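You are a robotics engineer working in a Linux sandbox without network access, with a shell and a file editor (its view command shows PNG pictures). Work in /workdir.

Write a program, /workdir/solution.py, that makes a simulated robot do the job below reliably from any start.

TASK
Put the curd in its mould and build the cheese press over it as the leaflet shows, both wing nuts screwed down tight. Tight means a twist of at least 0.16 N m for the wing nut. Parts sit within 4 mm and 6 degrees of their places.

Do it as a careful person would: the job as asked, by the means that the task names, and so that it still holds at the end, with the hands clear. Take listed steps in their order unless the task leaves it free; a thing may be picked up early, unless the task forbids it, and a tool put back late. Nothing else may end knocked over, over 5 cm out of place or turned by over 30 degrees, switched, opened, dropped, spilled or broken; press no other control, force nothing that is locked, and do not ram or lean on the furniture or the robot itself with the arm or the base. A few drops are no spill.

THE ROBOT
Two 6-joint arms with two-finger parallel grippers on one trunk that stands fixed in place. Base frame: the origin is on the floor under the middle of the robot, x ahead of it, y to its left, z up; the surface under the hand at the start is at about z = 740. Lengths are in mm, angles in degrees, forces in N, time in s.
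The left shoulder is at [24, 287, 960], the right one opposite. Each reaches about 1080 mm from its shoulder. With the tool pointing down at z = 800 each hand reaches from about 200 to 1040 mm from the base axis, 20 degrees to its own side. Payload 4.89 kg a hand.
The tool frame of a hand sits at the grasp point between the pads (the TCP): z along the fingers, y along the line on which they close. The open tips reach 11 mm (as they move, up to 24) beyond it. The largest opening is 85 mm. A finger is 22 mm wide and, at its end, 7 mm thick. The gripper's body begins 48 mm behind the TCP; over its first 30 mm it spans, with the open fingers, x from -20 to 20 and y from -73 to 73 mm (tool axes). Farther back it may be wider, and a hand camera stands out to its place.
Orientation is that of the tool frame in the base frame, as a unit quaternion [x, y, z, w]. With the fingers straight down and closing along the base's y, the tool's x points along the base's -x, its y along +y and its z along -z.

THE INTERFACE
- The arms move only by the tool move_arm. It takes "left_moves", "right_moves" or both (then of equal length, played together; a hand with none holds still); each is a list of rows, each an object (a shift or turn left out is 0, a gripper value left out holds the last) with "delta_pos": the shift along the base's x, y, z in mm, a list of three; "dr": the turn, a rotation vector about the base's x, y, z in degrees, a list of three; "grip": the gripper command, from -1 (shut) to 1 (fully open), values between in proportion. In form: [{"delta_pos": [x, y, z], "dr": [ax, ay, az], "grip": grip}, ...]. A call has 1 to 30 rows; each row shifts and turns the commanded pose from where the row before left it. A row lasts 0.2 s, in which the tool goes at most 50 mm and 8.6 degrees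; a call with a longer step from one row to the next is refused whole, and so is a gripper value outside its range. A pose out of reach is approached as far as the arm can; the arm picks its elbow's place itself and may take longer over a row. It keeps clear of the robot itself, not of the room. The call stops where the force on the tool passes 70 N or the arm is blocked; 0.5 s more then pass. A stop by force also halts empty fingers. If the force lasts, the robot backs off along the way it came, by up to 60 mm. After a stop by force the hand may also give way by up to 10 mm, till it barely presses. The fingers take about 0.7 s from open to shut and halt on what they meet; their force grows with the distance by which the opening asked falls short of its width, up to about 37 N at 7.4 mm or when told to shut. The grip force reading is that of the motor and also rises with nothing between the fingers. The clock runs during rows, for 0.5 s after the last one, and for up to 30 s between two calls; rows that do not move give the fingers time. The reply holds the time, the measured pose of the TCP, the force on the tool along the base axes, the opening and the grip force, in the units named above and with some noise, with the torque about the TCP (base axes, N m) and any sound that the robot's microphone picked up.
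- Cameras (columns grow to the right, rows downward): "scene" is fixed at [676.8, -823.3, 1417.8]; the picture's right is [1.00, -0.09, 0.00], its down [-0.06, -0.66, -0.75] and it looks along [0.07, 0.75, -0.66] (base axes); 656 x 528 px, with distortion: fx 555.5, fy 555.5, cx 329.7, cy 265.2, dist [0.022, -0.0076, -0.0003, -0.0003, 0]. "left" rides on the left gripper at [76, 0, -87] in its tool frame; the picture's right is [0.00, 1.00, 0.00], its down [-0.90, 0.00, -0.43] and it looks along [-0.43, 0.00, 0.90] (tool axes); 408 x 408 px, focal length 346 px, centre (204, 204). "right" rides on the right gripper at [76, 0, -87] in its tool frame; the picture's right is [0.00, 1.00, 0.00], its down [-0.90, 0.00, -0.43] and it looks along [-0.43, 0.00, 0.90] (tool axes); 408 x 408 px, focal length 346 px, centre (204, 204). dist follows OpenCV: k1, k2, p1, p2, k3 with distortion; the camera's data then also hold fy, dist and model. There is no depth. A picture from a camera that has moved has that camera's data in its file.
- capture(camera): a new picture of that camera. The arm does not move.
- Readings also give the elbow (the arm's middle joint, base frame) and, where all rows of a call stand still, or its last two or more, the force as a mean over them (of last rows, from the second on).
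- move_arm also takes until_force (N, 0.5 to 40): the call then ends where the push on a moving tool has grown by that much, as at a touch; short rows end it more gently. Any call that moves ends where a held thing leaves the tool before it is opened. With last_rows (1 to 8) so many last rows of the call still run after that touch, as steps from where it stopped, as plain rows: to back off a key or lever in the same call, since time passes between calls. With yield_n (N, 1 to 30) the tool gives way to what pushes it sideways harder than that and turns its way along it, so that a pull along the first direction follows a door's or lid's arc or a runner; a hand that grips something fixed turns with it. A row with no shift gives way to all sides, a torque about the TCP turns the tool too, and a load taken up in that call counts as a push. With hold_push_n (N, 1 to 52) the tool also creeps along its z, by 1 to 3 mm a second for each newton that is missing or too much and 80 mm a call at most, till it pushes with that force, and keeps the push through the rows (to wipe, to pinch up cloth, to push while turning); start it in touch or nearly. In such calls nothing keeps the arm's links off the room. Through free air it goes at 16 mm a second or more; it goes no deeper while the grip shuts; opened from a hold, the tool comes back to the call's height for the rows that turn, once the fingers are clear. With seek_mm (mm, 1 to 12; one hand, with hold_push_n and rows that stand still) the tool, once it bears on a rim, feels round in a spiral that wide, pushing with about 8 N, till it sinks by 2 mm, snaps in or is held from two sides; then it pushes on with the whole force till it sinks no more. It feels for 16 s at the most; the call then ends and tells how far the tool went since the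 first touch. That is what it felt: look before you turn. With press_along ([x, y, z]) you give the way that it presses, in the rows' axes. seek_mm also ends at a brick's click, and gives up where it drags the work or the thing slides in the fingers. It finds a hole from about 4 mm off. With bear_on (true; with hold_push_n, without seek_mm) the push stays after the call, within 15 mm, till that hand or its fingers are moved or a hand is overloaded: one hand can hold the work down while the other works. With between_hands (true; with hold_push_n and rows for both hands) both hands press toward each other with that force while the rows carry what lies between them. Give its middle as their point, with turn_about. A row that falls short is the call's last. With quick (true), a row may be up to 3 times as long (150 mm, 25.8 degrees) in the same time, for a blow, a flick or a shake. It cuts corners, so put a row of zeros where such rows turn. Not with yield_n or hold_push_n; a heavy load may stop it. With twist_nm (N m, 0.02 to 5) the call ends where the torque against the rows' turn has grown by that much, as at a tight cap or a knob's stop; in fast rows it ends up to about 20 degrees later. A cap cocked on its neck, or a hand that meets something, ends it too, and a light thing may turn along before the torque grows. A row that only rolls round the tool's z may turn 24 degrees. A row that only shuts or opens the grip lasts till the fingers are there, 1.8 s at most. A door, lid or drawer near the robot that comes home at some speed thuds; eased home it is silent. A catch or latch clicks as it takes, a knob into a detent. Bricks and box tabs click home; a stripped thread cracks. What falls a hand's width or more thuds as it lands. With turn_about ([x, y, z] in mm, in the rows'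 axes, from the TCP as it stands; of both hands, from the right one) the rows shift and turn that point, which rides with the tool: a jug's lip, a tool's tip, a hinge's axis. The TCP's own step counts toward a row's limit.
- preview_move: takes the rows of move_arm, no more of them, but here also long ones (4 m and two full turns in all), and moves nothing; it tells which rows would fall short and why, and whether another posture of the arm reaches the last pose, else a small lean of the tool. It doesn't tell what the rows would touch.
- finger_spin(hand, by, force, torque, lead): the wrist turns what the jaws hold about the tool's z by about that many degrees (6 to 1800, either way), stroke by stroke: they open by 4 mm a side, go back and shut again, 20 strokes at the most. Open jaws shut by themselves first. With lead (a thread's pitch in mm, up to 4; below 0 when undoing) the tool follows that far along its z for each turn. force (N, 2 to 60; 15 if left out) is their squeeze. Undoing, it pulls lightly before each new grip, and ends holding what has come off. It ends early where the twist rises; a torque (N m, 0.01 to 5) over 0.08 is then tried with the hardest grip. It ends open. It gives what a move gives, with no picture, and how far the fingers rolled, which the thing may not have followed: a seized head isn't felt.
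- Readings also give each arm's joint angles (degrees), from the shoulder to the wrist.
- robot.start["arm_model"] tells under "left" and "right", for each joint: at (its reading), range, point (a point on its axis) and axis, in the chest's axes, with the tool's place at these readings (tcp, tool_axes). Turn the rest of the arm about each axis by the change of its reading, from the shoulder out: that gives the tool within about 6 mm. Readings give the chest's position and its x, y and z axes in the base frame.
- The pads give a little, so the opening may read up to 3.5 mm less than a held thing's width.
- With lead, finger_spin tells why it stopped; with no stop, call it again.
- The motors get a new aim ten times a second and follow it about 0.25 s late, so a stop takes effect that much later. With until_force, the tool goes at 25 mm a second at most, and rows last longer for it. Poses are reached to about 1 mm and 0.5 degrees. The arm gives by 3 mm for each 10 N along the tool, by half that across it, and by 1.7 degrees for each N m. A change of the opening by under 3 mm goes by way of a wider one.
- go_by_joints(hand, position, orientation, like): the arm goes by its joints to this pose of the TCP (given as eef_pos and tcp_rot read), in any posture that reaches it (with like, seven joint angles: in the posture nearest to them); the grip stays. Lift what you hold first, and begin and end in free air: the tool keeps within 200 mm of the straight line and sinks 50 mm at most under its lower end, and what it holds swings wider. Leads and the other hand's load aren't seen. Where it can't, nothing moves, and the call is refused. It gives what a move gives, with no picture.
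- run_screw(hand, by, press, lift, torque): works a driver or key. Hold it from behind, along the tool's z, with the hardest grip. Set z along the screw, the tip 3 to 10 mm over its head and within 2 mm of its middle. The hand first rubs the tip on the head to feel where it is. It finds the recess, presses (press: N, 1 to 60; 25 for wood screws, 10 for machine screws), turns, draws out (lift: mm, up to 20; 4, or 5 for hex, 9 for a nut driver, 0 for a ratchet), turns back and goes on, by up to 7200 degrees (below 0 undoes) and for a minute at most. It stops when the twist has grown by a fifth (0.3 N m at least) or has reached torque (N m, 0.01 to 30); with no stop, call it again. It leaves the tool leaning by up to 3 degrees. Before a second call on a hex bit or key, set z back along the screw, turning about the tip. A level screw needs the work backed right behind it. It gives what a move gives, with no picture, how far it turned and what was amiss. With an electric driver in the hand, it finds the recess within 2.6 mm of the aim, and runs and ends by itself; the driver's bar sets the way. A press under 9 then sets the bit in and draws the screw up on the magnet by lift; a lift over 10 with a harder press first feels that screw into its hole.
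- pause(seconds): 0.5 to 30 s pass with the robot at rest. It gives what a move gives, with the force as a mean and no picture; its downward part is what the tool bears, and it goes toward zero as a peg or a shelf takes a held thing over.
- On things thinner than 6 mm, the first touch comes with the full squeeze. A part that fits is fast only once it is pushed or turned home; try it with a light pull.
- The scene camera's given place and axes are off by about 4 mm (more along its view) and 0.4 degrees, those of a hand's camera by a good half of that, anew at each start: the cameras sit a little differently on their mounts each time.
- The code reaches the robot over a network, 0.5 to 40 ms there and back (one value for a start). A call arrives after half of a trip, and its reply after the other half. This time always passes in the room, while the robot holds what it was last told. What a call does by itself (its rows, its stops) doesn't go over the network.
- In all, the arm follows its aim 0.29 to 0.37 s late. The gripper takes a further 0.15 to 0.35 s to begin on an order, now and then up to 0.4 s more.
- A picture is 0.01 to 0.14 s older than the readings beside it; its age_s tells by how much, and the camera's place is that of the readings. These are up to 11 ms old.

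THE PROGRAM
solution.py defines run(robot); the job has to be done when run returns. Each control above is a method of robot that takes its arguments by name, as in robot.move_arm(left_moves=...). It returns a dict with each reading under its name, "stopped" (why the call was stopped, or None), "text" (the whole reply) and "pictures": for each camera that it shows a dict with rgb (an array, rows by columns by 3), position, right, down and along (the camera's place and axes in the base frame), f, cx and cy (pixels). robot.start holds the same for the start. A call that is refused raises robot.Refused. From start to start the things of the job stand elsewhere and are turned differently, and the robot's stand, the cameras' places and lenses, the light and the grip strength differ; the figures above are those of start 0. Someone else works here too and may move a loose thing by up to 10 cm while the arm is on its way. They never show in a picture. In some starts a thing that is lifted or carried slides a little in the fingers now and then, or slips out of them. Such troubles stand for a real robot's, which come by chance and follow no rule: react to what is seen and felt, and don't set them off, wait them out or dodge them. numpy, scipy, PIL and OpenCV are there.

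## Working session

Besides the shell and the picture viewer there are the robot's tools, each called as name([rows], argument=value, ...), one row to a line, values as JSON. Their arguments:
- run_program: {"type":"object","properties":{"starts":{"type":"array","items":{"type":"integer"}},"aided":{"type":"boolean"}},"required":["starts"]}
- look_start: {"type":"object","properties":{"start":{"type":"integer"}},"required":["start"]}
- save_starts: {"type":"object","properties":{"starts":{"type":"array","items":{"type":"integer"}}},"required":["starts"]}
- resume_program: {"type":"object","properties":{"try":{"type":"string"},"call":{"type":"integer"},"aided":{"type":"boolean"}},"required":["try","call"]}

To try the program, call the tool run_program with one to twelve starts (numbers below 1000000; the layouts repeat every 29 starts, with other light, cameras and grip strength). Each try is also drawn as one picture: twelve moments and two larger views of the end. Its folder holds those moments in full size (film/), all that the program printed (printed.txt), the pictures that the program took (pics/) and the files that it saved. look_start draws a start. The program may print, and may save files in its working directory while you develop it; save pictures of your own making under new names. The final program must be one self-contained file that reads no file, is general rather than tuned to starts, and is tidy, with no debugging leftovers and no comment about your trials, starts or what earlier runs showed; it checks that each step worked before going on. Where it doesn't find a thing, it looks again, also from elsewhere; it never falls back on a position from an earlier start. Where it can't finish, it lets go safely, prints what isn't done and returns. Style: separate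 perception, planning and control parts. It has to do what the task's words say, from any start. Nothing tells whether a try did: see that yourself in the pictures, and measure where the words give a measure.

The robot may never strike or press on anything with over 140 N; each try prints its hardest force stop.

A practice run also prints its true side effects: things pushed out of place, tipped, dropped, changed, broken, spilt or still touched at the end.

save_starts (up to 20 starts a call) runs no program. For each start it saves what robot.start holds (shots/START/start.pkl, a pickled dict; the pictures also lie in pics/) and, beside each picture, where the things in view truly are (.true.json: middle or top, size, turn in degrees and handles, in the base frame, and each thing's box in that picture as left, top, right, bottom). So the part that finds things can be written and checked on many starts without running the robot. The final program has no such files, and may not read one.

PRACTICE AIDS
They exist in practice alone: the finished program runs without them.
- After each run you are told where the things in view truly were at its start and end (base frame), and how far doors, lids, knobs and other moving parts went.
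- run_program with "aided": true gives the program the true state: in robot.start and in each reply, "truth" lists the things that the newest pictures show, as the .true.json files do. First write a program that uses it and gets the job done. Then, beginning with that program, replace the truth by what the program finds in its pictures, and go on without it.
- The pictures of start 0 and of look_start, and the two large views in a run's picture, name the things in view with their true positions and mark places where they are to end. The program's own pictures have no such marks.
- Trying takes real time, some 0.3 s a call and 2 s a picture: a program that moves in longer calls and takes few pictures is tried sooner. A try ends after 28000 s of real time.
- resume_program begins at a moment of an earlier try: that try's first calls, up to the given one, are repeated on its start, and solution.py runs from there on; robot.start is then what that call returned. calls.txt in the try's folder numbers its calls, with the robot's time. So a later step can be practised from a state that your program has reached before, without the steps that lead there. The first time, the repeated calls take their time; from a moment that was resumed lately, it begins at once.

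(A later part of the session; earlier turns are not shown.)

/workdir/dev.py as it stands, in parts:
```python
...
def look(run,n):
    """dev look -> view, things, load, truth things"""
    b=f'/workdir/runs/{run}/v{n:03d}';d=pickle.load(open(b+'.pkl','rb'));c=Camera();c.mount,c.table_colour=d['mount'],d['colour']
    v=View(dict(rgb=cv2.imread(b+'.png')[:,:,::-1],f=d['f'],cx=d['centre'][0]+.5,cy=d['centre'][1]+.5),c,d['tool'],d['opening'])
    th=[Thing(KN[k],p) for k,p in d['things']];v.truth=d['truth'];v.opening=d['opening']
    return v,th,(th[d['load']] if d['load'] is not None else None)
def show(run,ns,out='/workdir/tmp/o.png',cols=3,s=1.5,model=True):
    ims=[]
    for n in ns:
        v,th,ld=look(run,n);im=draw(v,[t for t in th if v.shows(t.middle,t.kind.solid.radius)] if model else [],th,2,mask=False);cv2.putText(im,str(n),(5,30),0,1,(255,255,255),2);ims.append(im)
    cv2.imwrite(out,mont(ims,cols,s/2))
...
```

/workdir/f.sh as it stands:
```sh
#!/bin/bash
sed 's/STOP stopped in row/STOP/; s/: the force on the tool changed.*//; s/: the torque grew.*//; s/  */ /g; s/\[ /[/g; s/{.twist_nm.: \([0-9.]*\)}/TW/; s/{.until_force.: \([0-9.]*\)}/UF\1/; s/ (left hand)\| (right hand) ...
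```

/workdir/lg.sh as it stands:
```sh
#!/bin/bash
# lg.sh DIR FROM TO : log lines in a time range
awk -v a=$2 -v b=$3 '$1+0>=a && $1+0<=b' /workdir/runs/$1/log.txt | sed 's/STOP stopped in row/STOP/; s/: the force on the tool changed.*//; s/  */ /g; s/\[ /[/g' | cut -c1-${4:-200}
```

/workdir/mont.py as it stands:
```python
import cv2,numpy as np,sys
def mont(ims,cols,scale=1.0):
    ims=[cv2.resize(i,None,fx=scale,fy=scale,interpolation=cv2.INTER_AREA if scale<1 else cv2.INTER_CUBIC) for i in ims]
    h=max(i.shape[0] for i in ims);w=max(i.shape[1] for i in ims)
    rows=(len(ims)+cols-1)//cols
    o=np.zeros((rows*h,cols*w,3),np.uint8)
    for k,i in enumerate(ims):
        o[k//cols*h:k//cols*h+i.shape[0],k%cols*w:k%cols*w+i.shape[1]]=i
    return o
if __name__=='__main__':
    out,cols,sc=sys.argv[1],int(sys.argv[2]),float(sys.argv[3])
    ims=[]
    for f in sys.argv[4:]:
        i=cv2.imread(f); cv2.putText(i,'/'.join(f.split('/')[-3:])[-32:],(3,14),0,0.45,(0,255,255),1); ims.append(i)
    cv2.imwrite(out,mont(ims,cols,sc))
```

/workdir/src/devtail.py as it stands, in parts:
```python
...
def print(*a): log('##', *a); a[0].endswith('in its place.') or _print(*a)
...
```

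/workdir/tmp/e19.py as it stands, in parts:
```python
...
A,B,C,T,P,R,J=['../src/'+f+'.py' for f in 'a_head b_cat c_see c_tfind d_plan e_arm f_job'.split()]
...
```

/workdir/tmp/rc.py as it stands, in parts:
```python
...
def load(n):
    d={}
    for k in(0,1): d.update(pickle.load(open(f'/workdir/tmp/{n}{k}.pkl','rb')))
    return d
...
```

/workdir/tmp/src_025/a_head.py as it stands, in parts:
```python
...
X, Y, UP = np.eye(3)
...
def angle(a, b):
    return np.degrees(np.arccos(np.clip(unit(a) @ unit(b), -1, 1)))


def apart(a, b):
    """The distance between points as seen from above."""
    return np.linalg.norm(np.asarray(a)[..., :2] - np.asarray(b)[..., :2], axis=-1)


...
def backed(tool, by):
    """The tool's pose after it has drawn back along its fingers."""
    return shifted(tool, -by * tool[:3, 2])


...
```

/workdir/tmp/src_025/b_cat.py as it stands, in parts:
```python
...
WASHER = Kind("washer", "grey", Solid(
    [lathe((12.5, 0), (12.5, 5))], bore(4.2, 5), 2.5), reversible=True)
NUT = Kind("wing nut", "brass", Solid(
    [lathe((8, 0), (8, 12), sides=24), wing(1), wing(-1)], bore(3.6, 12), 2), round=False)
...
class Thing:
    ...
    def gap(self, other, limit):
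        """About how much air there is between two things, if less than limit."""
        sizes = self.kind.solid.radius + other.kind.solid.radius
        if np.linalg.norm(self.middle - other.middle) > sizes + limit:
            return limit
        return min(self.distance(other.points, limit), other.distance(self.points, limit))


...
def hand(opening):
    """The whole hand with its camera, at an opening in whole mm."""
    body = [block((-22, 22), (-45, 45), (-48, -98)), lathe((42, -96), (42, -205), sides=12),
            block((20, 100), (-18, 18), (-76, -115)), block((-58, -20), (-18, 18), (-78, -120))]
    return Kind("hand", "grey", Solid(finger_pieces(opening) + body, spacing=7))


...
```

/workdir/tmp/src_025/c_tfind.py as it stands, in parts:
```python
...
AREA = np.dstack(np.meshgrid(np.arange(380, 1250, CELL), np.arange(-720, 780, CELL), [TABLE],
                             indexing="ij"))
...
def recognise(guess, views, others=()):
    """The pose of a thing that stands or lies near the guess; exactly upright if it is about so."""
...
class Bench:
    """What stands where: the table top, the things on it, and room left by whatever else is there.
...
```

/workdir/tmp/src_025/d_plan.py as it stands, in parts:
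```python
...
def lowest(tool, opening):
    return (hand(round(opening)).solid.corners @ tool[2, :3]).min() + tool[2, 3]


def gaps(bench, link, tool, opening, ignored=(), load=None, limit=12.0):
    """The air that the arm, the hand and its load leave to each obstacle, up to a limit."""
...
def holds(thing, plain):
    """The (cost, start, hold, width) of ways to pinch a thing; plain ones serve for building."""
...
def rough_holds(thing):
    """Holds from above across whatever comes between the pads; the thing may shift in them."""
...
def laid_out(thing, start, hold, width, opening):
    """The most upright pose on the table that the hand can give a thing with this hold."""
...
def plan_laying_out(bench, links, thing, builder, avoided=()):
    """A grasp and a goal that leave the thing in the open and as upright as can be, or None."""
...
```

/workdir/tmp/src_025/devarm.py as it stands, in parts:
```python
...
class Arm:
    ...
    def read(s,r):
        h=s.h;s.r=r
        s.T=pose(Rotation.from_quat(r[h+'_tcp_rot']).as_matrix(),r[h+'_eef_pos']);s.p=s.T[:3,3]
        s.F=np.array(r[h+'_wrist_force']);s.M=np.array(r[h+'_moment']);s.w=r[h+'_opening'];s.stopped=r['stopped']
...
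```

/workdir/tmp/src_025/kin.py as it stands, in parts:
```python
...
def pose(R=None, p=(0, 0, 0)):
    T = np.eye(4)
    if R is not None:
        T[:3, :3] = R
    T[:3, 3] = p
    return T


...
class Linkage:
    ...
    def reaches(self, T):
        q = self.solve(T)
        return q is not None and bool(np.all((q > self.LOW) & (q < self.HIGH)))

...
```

```bash
cd /workdir && ./lg.sh 025_start209 190 330 | ./f.sh 200; echo; ./lg.sh 025_start210 195 300 | ./f.sh 200
```

```text
 190.6 c82 r n21 d[0.4 -0.1 1.2] a120.2 -> [947.1 -365.5 823.5] F[-0.2 0. -0.2] M[0.0, 0.0, 0.02] w85.0 g0.2 
 191.6 c84 look v025 [947.2 -365.5 822.5] F[0.6 0.8 0. ] M[0.02, 0.01, -0.02]
 196.4 c85 r n20 d[-3.9 -1.8 -1.7] a120.1 -> [942.1 -368.8 818.3] F[0. -0.2 -0.7] M[0.02, 0.01, 0.02] w85.0 g0.0 
 197.4 c87 look v026 [942.1 -368.7 818.6] F[0.6 1.1 0.3] M[0.03, 0.01, 0.01]
 197.4 c87 recognise 3.0s wing nut q0.74 [944.9 -364.9 751. ] z740.0 tilt0.0 yaw144.4 | err[-0.1 0.1 0. ] foot740.0 tilt0 yaw144.0
 197.4 c87 map pusher q0.90 [856.8 388.1 758. ] z740.0 tilt0.0 yaw10.7 | err[-0.2 0.1 -0. ] foot740.0 tilt0 yaw158.0
 197.4 c87 map bar q0.84 [763.9 -506.6 748. ] z740.0 tilt0.0 yaw32.2 | err[0.9 0.4 0. ] foot740.0 tilt0 yaw32.0
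 197.4 c87 map washer q0.84 [753.5 -305.2 760.5] z758.0 tilt0.0 yaw43.3 | err[0.5 -0.2 0.5] foot758.0 tilt0 yaw-88.0
 197.4 c87 map follower q0.83 [733.3 199. 756.5] z740.0 tilt0.0 yaw4.2 | err[-0.7 0. 0.5] foot740.0 tilt0 yaw162.0
 197.4 c87 map washer q0.82 [701.5 -306.7 760.5] z758.0 tilt0.0 yaw-5.6 | err[0.5 0.3 0.5] foot758.0 tilt0 yaw-88.0
 197.4 c87 map pan q0.82 [732.7 430.9 750.2] z740.0 tilt0.0 yaw2.8 | err[-0.3 -0.1 -0.8] foot740.0 tilt0 yaw-30.0
 197.4 c87 map base q0.81 [811. -52.7 852.5] z740.0 tilt0.0 yaw60.8 | err[0. 0.3 2.5] foot740.0 tilt0 yaw-119.0
 197.4 c87 map peg board q0.70 [727.3 -306.2 745. ] z740.0 tilt0.0 yaw91.7 | err[0.3 -0.2 -7. ] foot740.0 tilt0 yaw-88.0
 197.4 c87 map saucer q0.83 [869.6 160. 746. ] z740.0 tilt0.0 yaw-7.4
 197.4 c87 map curd q0.79 [637.1 -147.7 767. ] z740.0 tilt0.0 yaw-2.4 | err[0.1 0.3 0. ] foot740.0 tilt0 yaw-85.0
 197.4 c87 map bar q0.70 [880.1 -323.1 748. ] z740.0 tilt0.0 yaw123.7 | err[0.1 -0.1 0. ] foot740.0 tilt0 yaw124.0
 197.4 c87 map mould q0.73 [631.1 118.5 777. ] z740.0 tilt0.0 yaw0.7 | err[0.1 -0.5 0. ] foot740.0 tilt0 yaw129.0
 197.4 c87 map spring q0.84 [675.9 31.8 754. ] z740.0 tilt0.0 yaw-95.0 | err[-0.1 -0.2 -0. ] foot740.0 tilt0 yaw85.0
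 197.4 c87 map spring q0.81 [646. -242.2 754. ] z740.0 tilt0.0 yaw-141.8 | err[0. -0.2 -0. ] foot740.0 tilt0 yaw-14.0
 197.4 c87 map wing nut q0.80 [879.6 -342.4 767. ] z756.0 tilt0.0 yaw83.0 | err[-0.4 -0.4 0. ] foot756.0 tilt0 yaw83.0
 197.4 c87 map wing nut q0.74 [944.9 -364.9 751. ] z740.0 tilt0.0 yaw144.4 | err[-0.1 0.1 0. ] foot740.0 tilt0 yaw144.0
 197.4 c87 > bring_base_within_reach
 197.4 c87 > slide base 
 197.4 c87 > pinch base w8/27 lean0
 206.5 c88 r n20 d[-168.7 248.8 176.6] a0.7 -> [775.3 -119.8 996.6] F[0.7 0.3 -1.2] M[-0.02, 0.03, 0.0] w27.0 g0.1 
 207.6 c90 look v027 [775.4 -120. 996.5] F[-0.3 0.1 -1.7] M[0.0, -0.02, 0.0]
 207.6 c90 refit base q0.88 [811.3 -52.9 852.5] z740.0 tilt0.0 yaw60.8 | err[0.3 0.1 2.5] foot740.0 tilt0 yaw-119.0
 208.4 c91 r n1 d[-1.4 0.1 -0.9] a0.3 -> [773.2 -119.5 995.8] F[0.6 0.7 -0.7] M[0.02, 0.01, 0.02] w27.0 g0.0 
 211.2 c92 r n11 d[0.2 -0.4 -43.6] a0.2 UF5 -> [772.9 -118.8 950.7] F[-0.1 -0.1 0.4] M[0.01, 0.02, 0.01] w27.0 g0.0 
 212.2 c94 look v028 [772.9 -118.8 950.8] F[-0.3 0.8 0. ] M[-0.01, 0.0, 0.0]
 212.2 c94 refit base q0.86 [810.9 -53.3 852.5] z740.0 tilt0.0 yaw60.7 | err[-0.1 -0.3 2.5] foot740.0 tilt0 yaw-119.0
 213.1 c95 r n1 d[0.4 -0.8 -0.4] a0.3 -> [773.8 -119.2 950.9] F[0.1 -0.2 -0.1] M[-0.01, 0.02, -0.01] w27.0 g0.0 
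 213.9 c96 r n1 d[-0.3 -0.5 -0.5] a0.1 -> [773.7 -119.1 950.9] F[-0.3 -0.1 -0.4] M[0.04, 0.0, 0.04] w27.0 g0.1 
 214.7 c97 r n1 d[-0.2 -0.6 -0.5] a0.2 -> [773.5 -121. 949.7] F[0.7 1.2 -0.5] M[0.0, -0.04, -0.01] w27.0 g0.0 
 215.5 c98 r n1 d[-0.1 0.7 0.3] a0.5 -> [772.8 -119.9 949.7] F[-1.1 -0.2 -0.7] M[-0.02, -0.02, 0.01] w27.0 g0.0 
 222.3 c99 r n6 d[0. 0. 0.] -> [773.2 -120.2 949.9] F[1.8 -0.7 -1.1] M[-0.04, -0.07, -0.03] w7.7 g3.3 
 223.4 c100 r n1 d[0. 0. 0.] -> [773.2 -120.2 949.9] F[-0.4 -0.1 0.2] M[0.0, 0.03, 0.01] w27.7 g0.0 
 224.8 c101 r n4 d[-0. 0.1 45. ] -> [772.8 -119.6 995.8] F[0.3 0.5 0.4] M[0.01, -0.01, 0.0] w27.7 g0.0 
 224.8 c101 ## The base did not sit right in the fingers.
 229.2 c102 r n15 d[-19.9 105.9 34.2] a85.0 -> [752.1 -15.7 1029.4] F[-0.5 1.4 -0.8] M[0.01, 0.02, 0.03] w85.2 g0.0 
 230.2 c104 look v029 [752.1 -15.8 1029.5] F[0.2 0.4 0.8] M[0.04, -0.03, -0.03]
 233.3 c105 r n12 d[-4. -67.7 0.5] a60.4 -> [748.4 -83. 1028.9] F[-0.6 0. -0.2] M[0.0, 0.02, -0.03] w85.2 g0.0 
 234.3 c107 look v030 [748.4 -82.9 1028.9] F[-0.2 -0.8 0. ] M[-0.02, 0.0, -0.02]
 237.3 c108 r n12 d[57.8 -39.7 1.1] a59.9 -> [806.5 -122.9 1031.9] F[0. -0.3 -0.2] M[-0.04, -0.01, 0.01] w85.2 g0.0 
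 238.3 c110 look v031 [806.5 -123. 1031.9] F[0. -0.1 -0.5] M[-0.01, 0.01, -0.02]
 238.3 c110 relocate 2.7s base q0.77 [811.2 -52.9 852.5] z740.0 tilt0.0 yaw60.9 | err[0.2 0.1 2.5] foot740.0 tilt0 yaw-119.0
 238.3 c110 > bring_base_within_reach
 238.3 c110 > slide base 
 238.3 c110 > pinch base w8/27 lean0
 248.6 c111 r n30 d[-20. 1.7 -30.7] a125.1 -> [786.1 -120.3 1000.8] F[-0.1 -0.1 0.4] M[0.0, 0.02, 0.03] w27.4 g0.0 
 253.2 c112 r n20 d[-12.8 1.1 0. ] a80.4 -> [773.9 -118.3 999.6] F[0. -0.4 -1.5] M[-0.01, -0.04, -0.01] w27.4 g0.1 
 254.2 c114 look v032 [773.9 -118.3 999.7] F[-0.6 -0.1 -0.2] M[0.01, 0.0, -0.03]
 254.2 c114 refit base q0.87 [810.7 -53.3 852.5] z740.0 tilt0.0 yaw60.8 | err[-0.3 -0.3 2.5] foot740.0 tilt0 yaw-119.0
 255.1 c115 r n1 d[-0.2 -1.4 1. ] a0.3 -> [774. -119.8 1001.9] F[0.1 -0.4 0.3] M[-0.02, -0.01, 0.04] w27.4 g0.0 
 257.8 c116 r n11 d[-0.4 -0.5 -43.7] a0.4 UF5 -> [774. -118. 957.3] F[-0.8 0.2 0.5] M[0.02, 0.02, 0.0] w27.4 g0.0 
 258.9 c118 look v033 [774. -118.1 957.5] F[0.3 -0.5 -0.6] M[-0.01, 0.0, -0.02]
 258.9 c118 refit base q0.88 [810.9 -52.9 852.5] z740.0 tilt0.0 yaw60.8 | err[-0.1 0.1 2.5] foot740.0 tilt0 yaw-119.0
 259.7 c119 r n1 d[-0.3 -1.5 -0.9] a0.2 -> [774. -119.6 956.5] F[-0.1 0.8 -0.3] M[0.01, 0.01, -0.02] w27.4 g0.2 
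 260.5 c120 r n1 d[-0.3 -0.5 -0.2] a0.2 -> [773.8 -121.3 955.5] F[0.6 0.4 -1.2] M[0.0, 0.02, -0.01] w27.4 g0.2 
 261.3 c121 r n1 d[-0.1 0.7 0.5] a0.2 -> [773.9 -121.1 956.7] F[0. 0.2 -0.3] M[0.02, -0.02, -0.01] w27.4 g0.0 
 262.1 c122 r n1 d[-0.2 0.6 -0.4] a0.5 -> [773.3 -120. 955.5] F[-0.1 0.2 0.7] M[-0.04, 0.0, 0.01] w27.4 g0.1 
 265.3 c123 r n6 d[0. 0. 0.] -> [773.5 -120.1 955.9] F[1. -0.1 0. ] M[0.01, 0.04, -0.02] w7.5 g25.2 
 267.5 c124 r n8 d[-21.1 21.3 0. ] UF25 -> [752.3 -101.2 955.9] F[-1.8 -4.9 0.9] M[-0.12, 0.03, -0.01] w7.5 g24.6 
 268.3 c125 r n1 d[0. 1.7 0. ] a0.2 -> [752.5 -99.6 956.6] F[-2.8 -6.2 2.7] M[-0.13, 0.08, 0.01] w7.5 g25.0 
 269.1 c126 r n1 d[-0.1 0.5 -0.5] a0.3 -> [751.8 -99.1 956.8] F[-3.4 -5.4 2.5] M[-0.13, 0.07, 0.04] w7.5 g25.1 
 269.9 c127 r n1 d[0.4 0.2 -0.6] a0.3 -> [751.5 -98.8 956.6] F[-4.1 -6.2 4.7] M[-0.11, 0.09, 0.02] w7.5 g24.9 
 270.6 c128 r n1 d[0.6 -0. -0.5] a0.2 -> [752.5 -98.5 955.8] F[-5.1 -5.7 4.4] M[-0.11, 0.17, 0.06] w7.5 g25.1 
 272.2 c129 r n1 d[0. 0. 0.] -> [752.5 -98.6 955.8] F[-0.6 0.6 0.3] M[0.01, -0.01, 0.01] w27.3 g0.0 
 273.6 c130 r n4 d[-0.1 0.2 45. ] -> [753.3 -96.4 999.4] F[1.1 -0.3 0.7] M[0.01, 0.01, 0.0] w27.3 g0.0 
 278.0 c131 r n15 d[-22.7 101.8 30.6] a86.9 -> [730.4 4.9 1030.8] F[0.4 -0.3 -1. ] M[0.0, 0.0, -0.01] w84.9 g0.1 
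 279.1 c133 look v034 [730.4 4.9 1030.9] F[-0.7 0.3 -0.9] M[-0.01, 0.0, 0.0]
 282.1 c134 r n12 d[-2.2 -69.5 -0.9] a60.3 -> [728.7 -63.4 1030. ] F[0.8 -0.2 0.3] M[-0.02, -0.02, 0.01] w84.9 g0.2 
 283.1 c136 look v035 [728.7 -63.3 1030. ] F[-0.7 0.3 0.3] M[-0.02, -0.01, -0.02]
 286.1 c137 r n12 d[58.8 -38.3 0. ] a60.2 -> [788.5 -103.3 1029.6] F[0.5 -0.2 0.2] M[0.0, -0.02, 0.01] w84.9 g0.1 
 287.1 c139 look v036 [788.4 -103.3 1029.7] F[0.4 -1. 0.2] M[0.02, 0.02, 0.03]
 287.1 c139 relocate 2.4s base q0.77 [799.8 -39.3 852.5] z740.0 tilt0.0 yaw51.6 | err[-0.2 -0.3 2.5] foot740.0 tilt0 yaw-128.0
 287.1 c139 > bring_base_within_reach
 287.1 c139 > slide base 
 287.1 c139 > pinch base w8/27 lean0
 294.8 c140 r n22 d[-338.4 -376.7 40.3] a88.3 -> [448.9 -477.1 1069.9] F[-0.5 -0.2 1.3] M[0.01, 0.03, -0.02] w84.9 g0.0 
 301.6 c141 l n28 d[299.6 -579.5 -76.6] a128.9 -> [748.7 -98. 995.6] F[-0.5 0.1 -0.8] M[-0.01, 0.0, 0.0] w27.3 g0.0 
 302.6 c143 look v037 [748.7 -97.8 995.6] F[-0.7 0.2 -0.1] M[0.0, 0.0, 0.0]
 302.6 c143 refit base q0.92 [800.2 -39.4 852.5] z740.0 tilt0.0 yaw51.5 | err[0.2 -0.4 2.5] foot740.0 tilt0 yaw-128.0
 303.4 c144 l n1 d[2.3 -1.3 -0.3] a0.3 -> [750.3 -99.3 994.8] F[-0.5 0. 0.7] M[-0.01, -0.01, -0.02] w27.3 g0.0 
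 304.2 c145 l n1 d[1.2 -0.3 0.2] a0.3 -> [752.5 -99.7 994.8] F[0.3 -0.1 -0.5] M[0.02, 0.0, 0.0] w27.3 g0.1 
 307.0 c146 l n11 d[-0.5 0. -42.6] a0.4 UF5 -> [754.5 -100.1 952.5] F[-0.3 0.2 0.3] M[-0.02, -0.04, 0.0] w27.3 g0.1 
 308.0 c148 look v038 [754.5 -100. 952.5] F[-0.5 -0.1 0. ] M[-0.02, 0.0, 0.02]
 308.0 c148 refit base q0.91 [800.4 -39.3 852.5] z740.0 tilt0.0 yaw51.6 | err[0.4 -0.3 2.5] foot740.0 tilt0 yaw-128.0
 308.9 c149 l n1 d[-1.7 0.2 -1.6] a0.2 -> [751.6 -99.8 951. ] F[0.5 0.5 0.3] M[0.01, 0.01, -0.01] w27.3 g0.1 
 311.1 c150 l n6 d[0. 0. 0.] -> [751.6 -99.8 951. ] F[2.3 -2.4 0.7] M[-0.04, -0.07, -0.01] w7.6 g24.9 
 313.3 c151 l n8 d[-29.1 7.8 0. ] UF25 -> [726.3 -93.1 952.8] F[8.3 -1.5 5.7] M[-0.42, -0.46, 0.0] w7.6 g25.2 
 314.1 c152 l n1 d[-2.6 0.7 -1.3] a0.9 -> [723.4 -93.8 951.8] F[4.8 -3.3 6.5] M[-0.29, -0.44, 0.01] w7.6 g24.6 
 314.9 c153 l n1 d[-0.6 1.2 -0.6] a0.4 -> [722. -92.4 952.4] F[6.3 -4.5 6.1] M[-0.5, -0.59, 0.03] w7.6 g24.9 
 315.6 c154 l n1 d[0.4 0.3 -1. ] a0.5 -> [722.4 -92.9 952.2] F[6.9 -5.3 7. ] M[-0.62, -0.54, -0.02] w7.6 g25.1 
 316.4 c155 l n1 d[0.1 0.6 -0.8] a0.3 -> [719.8 -92.6 950.3] F[-1.6 -3.7 7.6] M[-0.32, -0.22, -0.04] w7.2 g25.2 
 317.2 c156 l n1 d[1.9 0.4 0.5] a0.6 -> [719.8 -92.6 950.3] F[-5.8 -4.2 7.9] M[-0.25, -0.07, -0.03] w7.2 g24.9 
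 318.2 c157 l n1 d[1.9 0.4 0.5] a0.5 -> [720.1 -91.6 950.3] F[-9. -2.5 6.2] M[-0.18, 0.1, 0.0] w7.2 g24.6 
 319.0 c158 l n1 d[1.7 -0.3 0.5] a0.4 -> [723.8 -90.9 949.8] F[-2.7 -3.6 4.3] M[-0.05, 0.06, 0.03] w7.2 g24.4 
 320.6 c159 l n1 d[0. 0. 0.] -> [723.8 -90.9 949.7] F[0.9 0.6 -0.8] M[0.01, 0.01, 0.02] w27.1 g0.1 
 322.0 c160 l n4 d[-0. -0.5 45. ] -> [726.7 -90.2 993.5] F[0.1 0.2 -0.5] M[0.01, -0.01, 0.0] w27.1 g0.1 
 328.0 c161 l n27 d[-276.7 570.2 76.5] a128.0 -> [449.9 479.5 1071.8] F[0.2 -0.3 0.4] M[-0.01, -0.01, 0.0] w27.1 g0.1 

 195.1 c87 r n2 d[0. 0. 0.] -> [452. -477.6 1071.5] F[-0.2 -0.6 0.8] M[0.01, -0.01, 0.02] w85.3 g0.1 
 202.0 c88 l n27 d[288. -509.7 -73. ] a165.3 -> [738.4 -30.2 994.2] F[0.4 0.7 0.1] M[-0.02, 0.01, 0.0] w26.9 g0.0 
 203.0 c90 look v027 [738.4 -30. 994.4] F[0.3 0.2 -0.5] M[0.01, 0.01, 0.01]
 203.0 c90 refit base q0.89 [812.6 -9.9 852.5] z740.0 tilt0.0 yaw14.8 | err[-0.4 0.1 2.5] foot740.0 tilt0 yaw15.0
 205.9 c91 l n11 d[0.1 0.7 -42.2] a0.4 UF5 -> [739.9 -28.8 952.3] F[0.6 -0.2 0.6] M[0.0, -0.02, -0.02] w26.9 g0.1 
 206.9 c93 look v028 [739.9 -28.8 952.4] F[0.2 0. -0.3] M[0.0, -0.01, -0.04]
 206.9 c93 refit base q0.89 [812.7 -10.2 852.5] z740.0 tilt0.0 yaw14.7 | err[-0.3 -0.2 2.5] foot740.0 tilt0 yaw15.0
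 207.9 c94 l n1 d[-1. -0.4 -1.6] a0.2 -> [738.1 -29.4 951.3] F[-0.4 -0.1 0.2] M[-0.01, 0.0, 0.02] w26.9 g0.1 
 214.6 c95 l n6 d[0. 0. 0.] -> [738.1 -29.6 951.3] F[-0.3 -1.1 0.5] M[0.0, 0.0, 0.02] w7.5 g4.7 
 215.8 c96 l n1 d[0. 0. 0.] -> [738.1 -29.6 951.3] F[-0.2 0.4 -0.2] M[-0.02, 0.02, 0.02] w27.6 g0.0 
 217.3 c97 l n4 d[-0.1 -0.2 45. ] -> [737.5 -28.6 996.8] F[0. 0. -0.5] M[-0.04, 0.02, 0.01] w27.6 g0.1 
 217.3 c97 ## The base did not sit right in the fingers.
 223.2 c98 l n26 d[-287.5 508.6 73.2] a165.5 -> [450.2 479.9 1068.1] F[0.4 0.1 0.1] M[-0.03, 0.0, -0.03] w27.6 g0.1 
 228.8 c99 r n25 d[301.2 504.3 -41.5] a31.1 -> [754.1 23.8 1028.9] F[0.7 0.1 -0.4] M[0.01, -0.01, -0.02] w85.3 g0.1 
 229.8 c101 look v029 [754. 23.8 1029.1] F[-0.5 0. -0.3] M[0.01, -0.01, 0.01]
 232.9 c102 r n12 d[-2.5 -67.1 0.9] a60.1 -> [752.2 -43.3 1029.8] F[1.1 0.6 0.1] M[-0.01, 0.0, -0.01] w85.3 g0.1 
 233.9 c104 look v030 [752.2 -43.3 1029.7] F[-0.4 0.3 0.2] M[-0.01, 0.03, 0.01]
 237.0 c105 r n12 d[59. -36.5 0.3] a59.8 -> [809.7 -80.1 1029.4] F[0.9 -0.2 0.3] M[0.03, -0.02, -0.02] w85.3 g0.1 
 238.1 c107 look v031 [809.7 -80. 1029.5] F[-0.1 0.1 -0.1] M[0.03, 0.04, 0.02]
 238.1 c107 relocate 2.8s base q0.84 [812.6 -10. 852.5] z740.0 tilt0.0 yaw14.6 | err[-0.4 -0. 2.5] foot740.0 tilt0 yaw15.0
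 238.1 c107 > bring_base_within_reach
 238.1 c107 > slide base 
 238.1 c107 > pinch base w8/27 lean0
 246.3 c108 r n23 d[-359.7 -400. 40.5] a88.4 -> [450. -479.4 1070.3] F[0. 0.2 -0.4] M[0.04, 0.01, 0.02] w85.3 g0.1 
 252.4 c109 l n27 d[287.9 -509.3 -66.9] a165.4 -> [736.7 -30.8 1002.8] F[1. -0.9 -0.3] M[-0.01, -0.01, 0.01] w27.6 g0.1 
 253.5 c111 look v032 [736.7 -30.6 1002.9] F[0.2 0.5 -1.1] M[0.0, 0.01, 0.01]
 253.5 c111 refit base q0.90 [812.4 -10.1 852.5] z740.0 tilt0.0 yaw14.6 | err[-0.6 -0.1 2.5] foot740.0 tilt0 yaw15.0
 254.4 c112 l n1 d[1. 0.8 -1.2] a0.3 -> [738.6 -29.6 1001.6] F[-0.4 -0.1 0.1] M[0.0, 0.02, 0.0] w27.6 g0.1 
 257.3 c113 l n11 d[-0.5 0.2 -43.4] a0.3 UF5 -> [739.6 -29.5 957.9] F[-1.3 0.5 0.4] M[0.05, 0.0, 0.0] w27.6 g0.1 
 258.3 c115 look v033 [739.6 -29.5 958. ] F[0.6 -0.3 -1.3] M[0.02, 0.03, 0.01]
 258.3 c115 refit base q0.90 [812.6 -9.8 852.5] z740.0 tilt0.0 yaw14.7 | err[-0.4 0.2 2.5] foot740.0 tilt0 yaw15.0
 259.2 c116 l n1 d[-1.1 0. -1.3] a0.2 -> [738.2 -30.1 957.2] F[0.7 0.2 -0.3] M[0.01, 0.0, 0.0] w27.6 g0.0 
 260.1 c117 l n1 d[-0.1 0.5 -0.7] a0.2 -> [738.4 -29.8 956. ] F[-0.3 -0.6 0. ] M[-0.01, 0.01, 0.0] w27.6 g0.0 
 262.3 c118 l n6 d[0. 0. 0.] -> [738.2 -29.6 956. ] F[0. -0.1 0.8] M[0.02, 0.02, 0.01] w7.5 g39.9 
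 267.2 c119 l n21 d[-77.3 -20.7 0. ] UF25 -> [661.6 -51.7 956.3] F[2.9 -1.6 -0.5] M[-0.02, -0.12, -0.1] w7.5 g39.7 
 268.0 c120 l n1 d[-0.5 1. -0.2] a0.5 -> [660.8 -50.9 956.4] F[3.6 -1.1 0. ] M[-0.11, -0.15, -0.02] w7.5 g39.7 
 270.1 c121 l n1 d[0. 0. 0.] -> [661.3 -51.8 956. ] F[0.1 -0.4 0. ] M[-0.01, 0.0, -0.01] w27.2 g0.1 
 271.6 c122 l n4 d[-0.2 -0. 45. ] -> [658.9 -49.6 1000.8] F[0.1 -0.1 -0.5] M[-0.02, 0.0, 0.03] w27.2 g0.1 
 277.5 c123 l n26 d[-208.9 529.6 69.2] a165.6 -> [452.7 478.9 1072.5] F[1.4 0.2 -0.3] M[0.01, 0.04, 0.0] w27.2 g0.0 
 282.8 c124 r n23 d[224.7 483.7 -40.3] a30.2 -> [674.3 5.6 1030.4] F[-0.2 0. -0.4] M[0.01, -0.04, 0.01] w85.3 g0.0 
 283.8 c126 look v034 [674.2 5.6 1030.3] F[0.3 0.1 0.1] M[0.02, -0.01, -0.05]
 286.9 c127 r n12 d[0.5 -71.3 -0.3] a59.9 -> [676.1 -65.2 1029.8] F[-0.8 0.7 0.3] M[0.03, 0.02, 0.0] w85.3 g0.1 
 287.9 c129 look v035 [676.1 -65.1 1029.7] F[0.1 0. -0.1] M[0.0, 0.01, 0.01]
 291.0 c130 r n12 d[59.2 -35.6 0.3] a60.3 -> [735.2 -102.1 1030.3] F[0. 0.5 -0.4] M[0.01, 0.01, 0.0] w85.3 g0.0 
 292.0 c132 look v036 [735.2 -102. 1030.4] F[0.3 -0.1 0.1] M[0.03, 0.02, 0.0]
 292.0 c132 relocate 2.8s base q0.81 [738.1 -30.4 852.5] z740.0 tilt0.0 yaw15.9 | err[0.1 -0.4 2.5] foot740.0 tilt0 yaw16.0
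 292.0 c132 > bring_base_within_reach
 292.0 c132 > straighten
 292.0 c132 > fill pan
 292.0 c132 > pinch pan w4/23 lean27
```

```bash
cd /workdir/tmp && cat ed.py && cat mock.py | head -70; for s in 208 216 218; do grep -n "no hand\|recognise" ../runs/025_start$s/log.txt | tail -3; ls ../runs/025_start$s/v*.pkl | tail -1; done
```

```text
import re,sys
def sub(f,a,b,n=1):
    p='/workdir/src/'+f;s=open(p).read()
    assert s.count(a)>=1,(f,a)
    assert n!=1 or s.count(a)==1,(f,a,s.count(a))
    open(p,'w').write(s.replace(a,b))
exec(open('dev.py').read())
KINDS={k.name:k for k in list(NM.values())+[PEG]}
class Refused(Exception): pass
def load_bench(lay):
    b=Bench.__new__(Bench);b.bare,b.inland,b.room,th=pickle.load(open(f'tmp/bench{lay}.pkl','rb'));b.things=[Thing(KINDS[n],p,0.8) for n,p in th];b.failed_grasps=[];b.wall=AREA[b.inland>0][:,1].max()+80;return b
class Mock:
    Refused=Refused
    def __init__(s):
        s.T={'left':pose(down(0),(593,139,1030)),'right':pose(down(0),(611,-456,1090))};s.w={'left':85.,'right':85.};s.clock=0;s.calls=0;s.m=0;s.width=0;s.pinched=None;s.notes=[]
        s.start=dict(s.reply(),**{'chest position':[0,0,960],'arm_model':{'left':{'point':[[60,420,0]]},'right':{'point':[[60,-420,0]]}}})
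    def reply(s,stopped=None):
        r={'stopped':stopped}
        for h in s.T: r.update({h+'_tcp_rot':Rotation.from_matrix(s.T[h][:3,:3]).as_quat(),h+'_eef_pos':s.T[h][:3,3].copy(),h+'_opening':s.w[h],h+'_grasp_force':30,h+'_moment':[0,0,s.m]})
        return r
    def pause(s,seconds): s.clock+=seconds;s.calls+=1;return s.reply()
    def note(s,t):
        if t not in s.notes: s.notes.append(t)
    def move_arm(s,left_moves=None,right_moves=None,**k):
        h='left' if left_moves else 'right';rows=left_moves or right_moves;assert 1<=len(rows)<=30;s.calls+=1;s.clock+=0.5
        arm=[a for a in job.arms.values() if a.side==h][0];s.m=0
        for r in rows:
            d=np.array(r.get('delta_pos',[0,0,0.]));dr=np.array(r.get('dr',[0,0,0.]));s.clock+=0.2
            assert np.linalg.norm(d)<=50 and (np.linalg.norm(dr)<=8.6 or (np.linalg.norm(dr)<=24 and angle(abs(dr@s.T[h][:3,2])*s.T[h][:3,2],dr*np.sign(dr@s.T[h][:3,2]))<.5)),r
            T=s.T[h]=pose(Rotation.from_rotvec(dr,degrees=True).as_matrix()@s.T[h][:3,:3],s.T[h][:3,3]+d)
            if 'grip' in r:
                assert -1<=r['grip']<=1,r
                w=(r['grip']+1)*42.5;w=w if w>0 else (16 if s.pinched is None or job.seats[-2].part and not job.seats[-1].part and s.pinched is job.seats[-2].part else s.width);s.clock+=0.7*(abs(w-s.w[h])>1);s.w[h]=w
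            q=arm.link.joints(T)
            if np.any(q<arm.link.LOW-[3,3,5,3,3,6]) or np.any(q>arm.link.HIGH+[3,3,3,3,3,6]): s.note(f'reach {h} {STAGE[0]} {np.flatnonzero((q<arm.link.LOW)|(q>arm.link.HIGH))}')
            ld=arm.load and Thing(arm.load.kind,T@inverse(arm.grasp.hold))
            if np.linalg.norm(d)>5 or np.linalg.norm(dr)>4 and 'twist_nm' not in k and 'hold_push_n' not in k:
                ign=[arm.load,s.pinched];g=gaps(job.bench,arm.link,T,s.w[h],ign,ld,limit=4)
                if g.min()<0.5:
                    names=[t.kind.name for t in job.bench.things if t not in ign]+['fixture','fixture-arm','table-arm'];s.note(f'hit {names[np.argmin(g)]} {STAGE[0]} {g.min():.0f}')
            if 'until_force' in k and ld:
                if ld.corners[:,2].min()<TABLE-0.01 and d[2]<0:
                    s.T[h]=shifted(T,UP*(TABLE-ld.corners[:,2].min()));return s.reply('touch')
                if ld.kind is NUT and ld.pose[2,3]<958 and ld.pose[2,3]>940: s.T[h]=shifted(T,UP*(958-ld.pose[2,3]));return s.reply('touch')
                if ld.kind is NUT and d[2]>0 and 950<ld.pose[2,3]<965: s.T[h]=shifted(T,-d);return s.reply('pull')
            if 'twist_nm' in k:
                s.turned=getattr(s,'turned',{});key=tuple((T[:2,3]/40).round());s.turned[key]=s.turned.get(key,0)+np.linalg.norm(dr)
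                if s.turned[key]>9/PITCH*360: s.m=0.3;return s.reply('twist')
        return s.reply()
STAGE=[''];MOVED=[]
def refit(thing,views,others): return Thing(thing.kind,thing.pose.copy(),0.8)
def refit_held(thing,view,others): return Thing(thing.kind,thing.pose.copy(),0.8)
def recognise(guess,views,others=()):
    t=min([t for t in ALL if t.kind is guess.kind],key=lambda t:np.linalg.norm(t.middle-guess.middle));p=t.pose
    if t.tilt<25 and t in MOVED or t.tilt<1: p=levelled(p,t.middle);p[2,3]=TABLE if p[2,3]<TABLE+6 else p[2,3]
    return Thing(t.kind,p.copy(),0.8)
def shows_top(t,v): return True
def relocate(b,r,v,o): return Thing(BASE,b.pose.copy(),0.8)
def look(s): s.pause();s.robot.clock+=0;s.robot.pics=getattr(s.robot,'pics',0)+1;return None
Arm.look=look
def survey(s):
    s.sweep(0);s.bench=B
    for link,arm in s.arms.items(): s.views_from(arm,plan_calibration(link,s.base))
    for t in list(B.things):
        if t.kind in(SPRING,NUT): STAGE[0]='inspect';n=[len(plan_views(B,l,t)) for l in s.arms];max(n)<3 and robot.note(f'views {n}');s.inspect_again(t)
Job.survey=survey
Job.search=lambda s,kind,near=None,views=None:recognise(Thing(kind,pose(position=near-kind.solid.middle)),None)
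_p=Job.pinch
def pinch(s,thing,grasp):
    robot.width=grasp.width;robot.pinched=thing;tool=grasp.start@grasp.hold;STAGE[0]=thing.kind.name
    g=gaps(s.bench,grasp.link,tool,grasp.opening,[thing]).min()
    OUT.append(f"{thing.kind.name.split()[-1][:4]}{'LR'[int(grasp.link.side<0)]}"+(f'(t{thing.tilt:.0f},l{angle(tool[:3,2],-UP):.0f},w{grasp.width:.0f})' if thing.tilt>.5 or tool[2,2]>-.99 and thing.kind is not PAN else '')+(f'[g{g:.1f}]' if g<4 else ''))
    return _p(s,thing,grasp)
Job.pinch=pinch
_s=Job.set_down
def set_down(s,arm,goal): MOVED.append(arm.load);OUT.append(f'>{Thing(arm.load.kind,goal).tilt:.0f}');_s(s,arm,goal)
1185:2057.0 c1045 ## The wing nut lies where no hand can take it.
1200:2095.5 c1063   recognise 3.1s wing nut q0.68 [ 688.6 -253.7  755.9] z755.9 tilt90.3 yaw6.8 | err[-0.4  0.3 -2.1] foot744.0 tilt90 yaw7.0
1204:2095.5 c1063 ## The wing nut lies where no hand can take it.
../runs/025_start208/v238.pkl
1270:2215.0 c1134 ## The washer lies where no hand can take it.
1285:2253.6 c1152   recognise 1.5s washer q0.79 [795.2   9.7 776.5] z774.0 tilt0.0 yaw-2.7 | err[-0.8 -0.3  0.5] foot774.0 tilt0 yaw-33.0
1289:2253.6 c1152 ## The washer lies where no hand can take it.
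../runs/025_start216/v260.pkl
1016:1803.0 c918   recognise 1.3s washer q0.42 [1014.2  145.8  751.8] z751.5 tilt85.1 yaw175.6 | err[269.2 323.8 -24.2] foot774.0 tilt0 yaw-52.0
1026:1830.0 c929   recognise 1.3s washer q0.86 [ 745.1 -177.5  776.5] z774.0 tilt0.0 yaw-49.8 | err[0.1 0.5 0.5] foot774.0 tilt0 yaw-52.0
1030:1830.0 c929 ## The washer lies where no hand can take it.
../runs/025_start218/v213.pkl
```

```bash
cd /workdir && cat > tmp/ng.py <<'E'
"""planning of laying out in recorded states: ng.py RUN:LOOK:KIND:x,y ..."""
exec(open('dev.py').read())
LINKS=[Linkage(np.array([60,420,960.])),Linkage(np.array([60,-420,960.]))]
def state(run,n):
    b=Bench.__new__(Bench);b.bare,b.inland,b.room,_=pickle.load(open(f'runs/{run}/bench.pkl','rb'));v,b.things,_=look(run,n);b.failed_grasps=[];b.wall=AREA[b.inland>0][:,1].max()+80;return b,v
CASES={'208':('025_start208',238,NUT,None),'216':('025_start216',260,WASHER,(795.2,9.7,774)),'218':('025_start218',213,WASHER,(745.1,-177.5,774))}
def case(name):
    run,n,K,at=CASES[name];b,v=state(run,n)
    if at: t=Thing(K,pose(position=at),.8)
    else:
        V=[look(run,k)[0] for k in (n-2,n-1,n)];t=recognise(Thing(K,pose(position=(689,-254,747))),V,b.things)
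    b.things=[o for o in b.things if not(o.kind is K and apart(o.middle,t.middle)<15)]+[t];return b,t
if __name__=='__main__':
  for name in sys.argv[1:]:
    b,t=case(name);t0=time.time();p=plan_laying_out(b,LINKS,t,LINKS[1])
    print(name,t.middle,round(t.tilt),'holds',len(list(holds(t,False))),f'{time.time()-t0:.1f}s',p and (p[0].link.side,p[0].width,p[0].opening,(p[0].start@p[0].hold)[:3,2],Thing(t.kind,p[1]).tilt,gaps(b,p[0].link,p[0].start@p[0].hold,p[0].opening,[t]).min()))
E
export OMP_NUM_THREADS=1 OPENBLAS_NUM_THREADS=1; python3 -c "
import pickle;d=pickle.load(open('shots/0/start.pkl','rb'));print(d['chest position'],d['arm_model']['left']['point'][0])"; python3 tmp/ng.py 208 216 218; python3 -c "
exec(open('dev.py').read());show('025_start208',[236,237,238],s=1.2)"
```

```text
[0.1, -0.3, 960.0] [60.0, 420.0, 0.0]
208 [ 688.56 -253.67  755.92] 90 holds 427 4.9s None
216 [795.2   9.7 776.5] 0 holds 1776 6.4s None
218 [ 745.1 -177.5  776.5] 0 holds 1776 5.5s None
```

View /workdir/tmp/o.png

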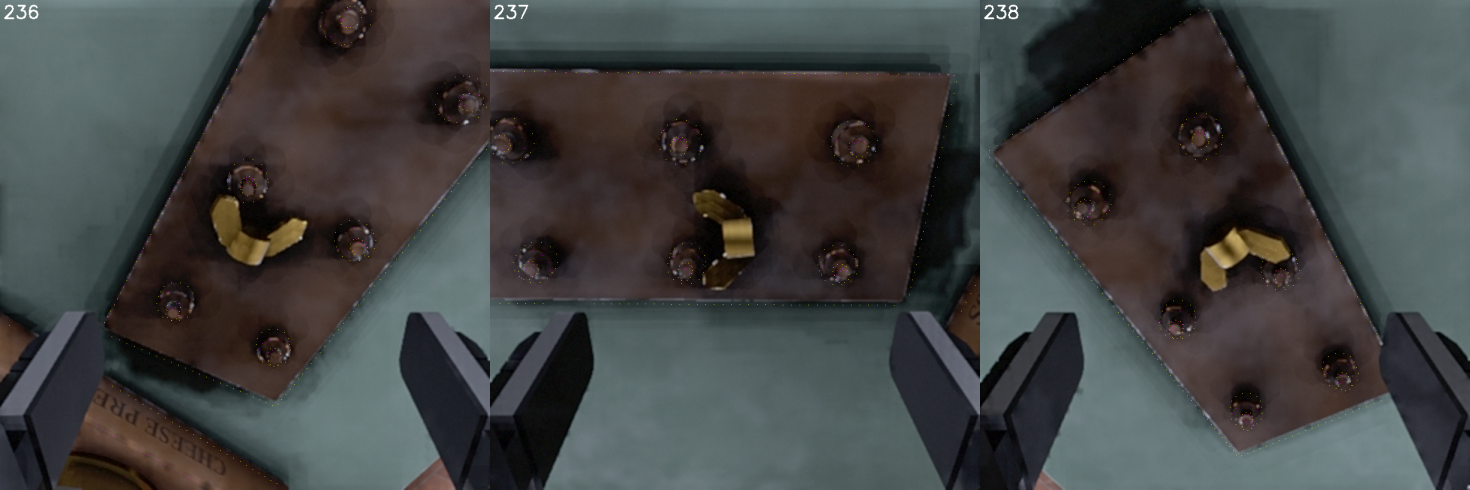

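```bash
cd /workdir && cat > tmp/ng2.py <<'E'
import sys;sys.argv=['x']+sys.argv[1:];__name__='x';exec(open('tmp/ng.py').read())
from collections import Counter
for name in sys.argv[1:]:
    b,t=case(name);C=Counter();best=[]
    for cost,start,hold,width in [*holds(t,False),*rough_holds(t)]:
        if not laid_out(t,start,hold,width,min(width+19,85)): C['no rest',round(width)]+=1;continue
        tool=start@hold
        links=[l for l in LINKS if l.reaches(tool)]
        if not links: C['reach',round(width)]+=1;continue
        if Thing(hand(round(width+6)),tool).gap(t,3)<0.3: C['self',round(width)]+=1;continue
        for l in links[:1]:
            g=np.min([gaps(b,l,backed(tool,k),w,[t]) for k,w in((0,width+10),(0,width),(22,width+10),(45,width+10))],axis=0)
            nm=[o.kind.name for o in b.things if o is not t]+['fix','fixarm','tablearm']
            C[nm[g.argmin()],round(width)]+=1;best.append((round(g.min(),1),nm[g.argmin()],round(width),round(angle(tool[:3,2],-UP)),round(cost,1),round(lowest(tool,width),1)))
    print(name,C.most_common(12));print(sorted(best)[::-1][:8])
E
export OMP_NUM_THREADS=1 OPENBLAS_NUM_THREADS=1; python3 tmp/ng2.py 208 216 218
```

```text
208 [(('peg', 42), 163), (('base', 42), 96), (('no rest', 42), 92), (('bar', 42), 37), (('washer', 42), 20), (('peg board', 42), 17), (('peg', 36), 6), (('peg', 40), 6), (('base', 40), 6), (('peg', 31), 4), (('peg', 34), 4), (('base', 41), 4)]
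[(np.float64(-0.0), 'peg board', 37, 0, np.float64(20.4), np.float64(750.0)), (np.float64(-0.0), 'peg board', 37, 0, np.float64(20.4), np.float64(750.0)), (np.float64(-0.1), 'peg board', 34, 0, np.float64(20.1), np.float64(749.9)), (np.float64(-0.1), 'peg board', 34, 0, np.float64(18.3), np.float64(749.9)), (np.float64(-0.1), 'peg board', 34, 0, np.float64(18.3), np.float64(749.9)), (np.float64(-0.1), 'peg board', 31, 0, np.float64(19.7), np.float64(749.9)), (np.float64(-0.1), 'peg board', 31, 0, np.float64(19.7), np.float64(749.9)), (np.float64(-1.4), 'peg', 29, 0, np.float64(17.7), np.float64(749.9))]
216 [(('no rest', 25), 1560), (('bar', 25), 258), (('washer', 25), 14), (('base', 25), 9), (('spring', 25), 5), (('reach', 25), 2)]
[(np.float64(-6.5), 'bar', 25, 20, np.float64(6.5), np.float64(773.4)), (np.float64(-6.5), 'bar', 25, 20, np.float64(6.5), np.float64(773.4)), (np.float64(-7.4), 'bar', 25, 20, np.float64(6.5), np.float64(773.4)), (np.float64(-8.6), 'bar', 25, 20, np.float64(6.5), np.float64(773.4)), (np.float64(-9.6), 'bar', 25, 20, np.float64(6.5), np.float64(773.4)), (np.float64(-9.9), 'bar', 25, 20, np.float64(6.5), np.float64(773.4)), (np.float64(-10.3), 'bar', 25, 20, np.float64(6.5), np.float64(773.4)), (np.float64(-10.7), 'bar', 25, 20, np.float64(6.5), np.float64(773.4))]
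218 [(('no rest', 25), 1560), (('bar', 25), 251), (('spring', 25), 16), (('washer', 25), 11), (('reach', 25), 6), (('base', 25), 4)]
[(np.float64(-1.1), 'bar', 25, 20, np.float64(6.5), np.float64(773.4)), (np.float64(-1.1), 'bar', 25, 20, np.float64(6.5), np.float64(773.4)), (np.float64(-3.3), 'bar', 25, 20, np.float64(6.5), np.float64(773.4)), (np.float64(-5.4), 'bar', 25, 20, np.float64(6.5), np.float64(773.4)), (np.float64(-6.6), 'bar', 25, 10, np.float64(3.8), np.float64(773.1)), (np.float64(-7.3), 'bar', 25, 20, np.float64(6.5), np.float64(773.4)), (np.float64(-7.3), 'bar', 25, 20, np.float64(6.5), np.float64(773.4)), (np.float64(-7.4), 'bar', 25, 20, np.float64(6.5), np.float64(773.4))]
```

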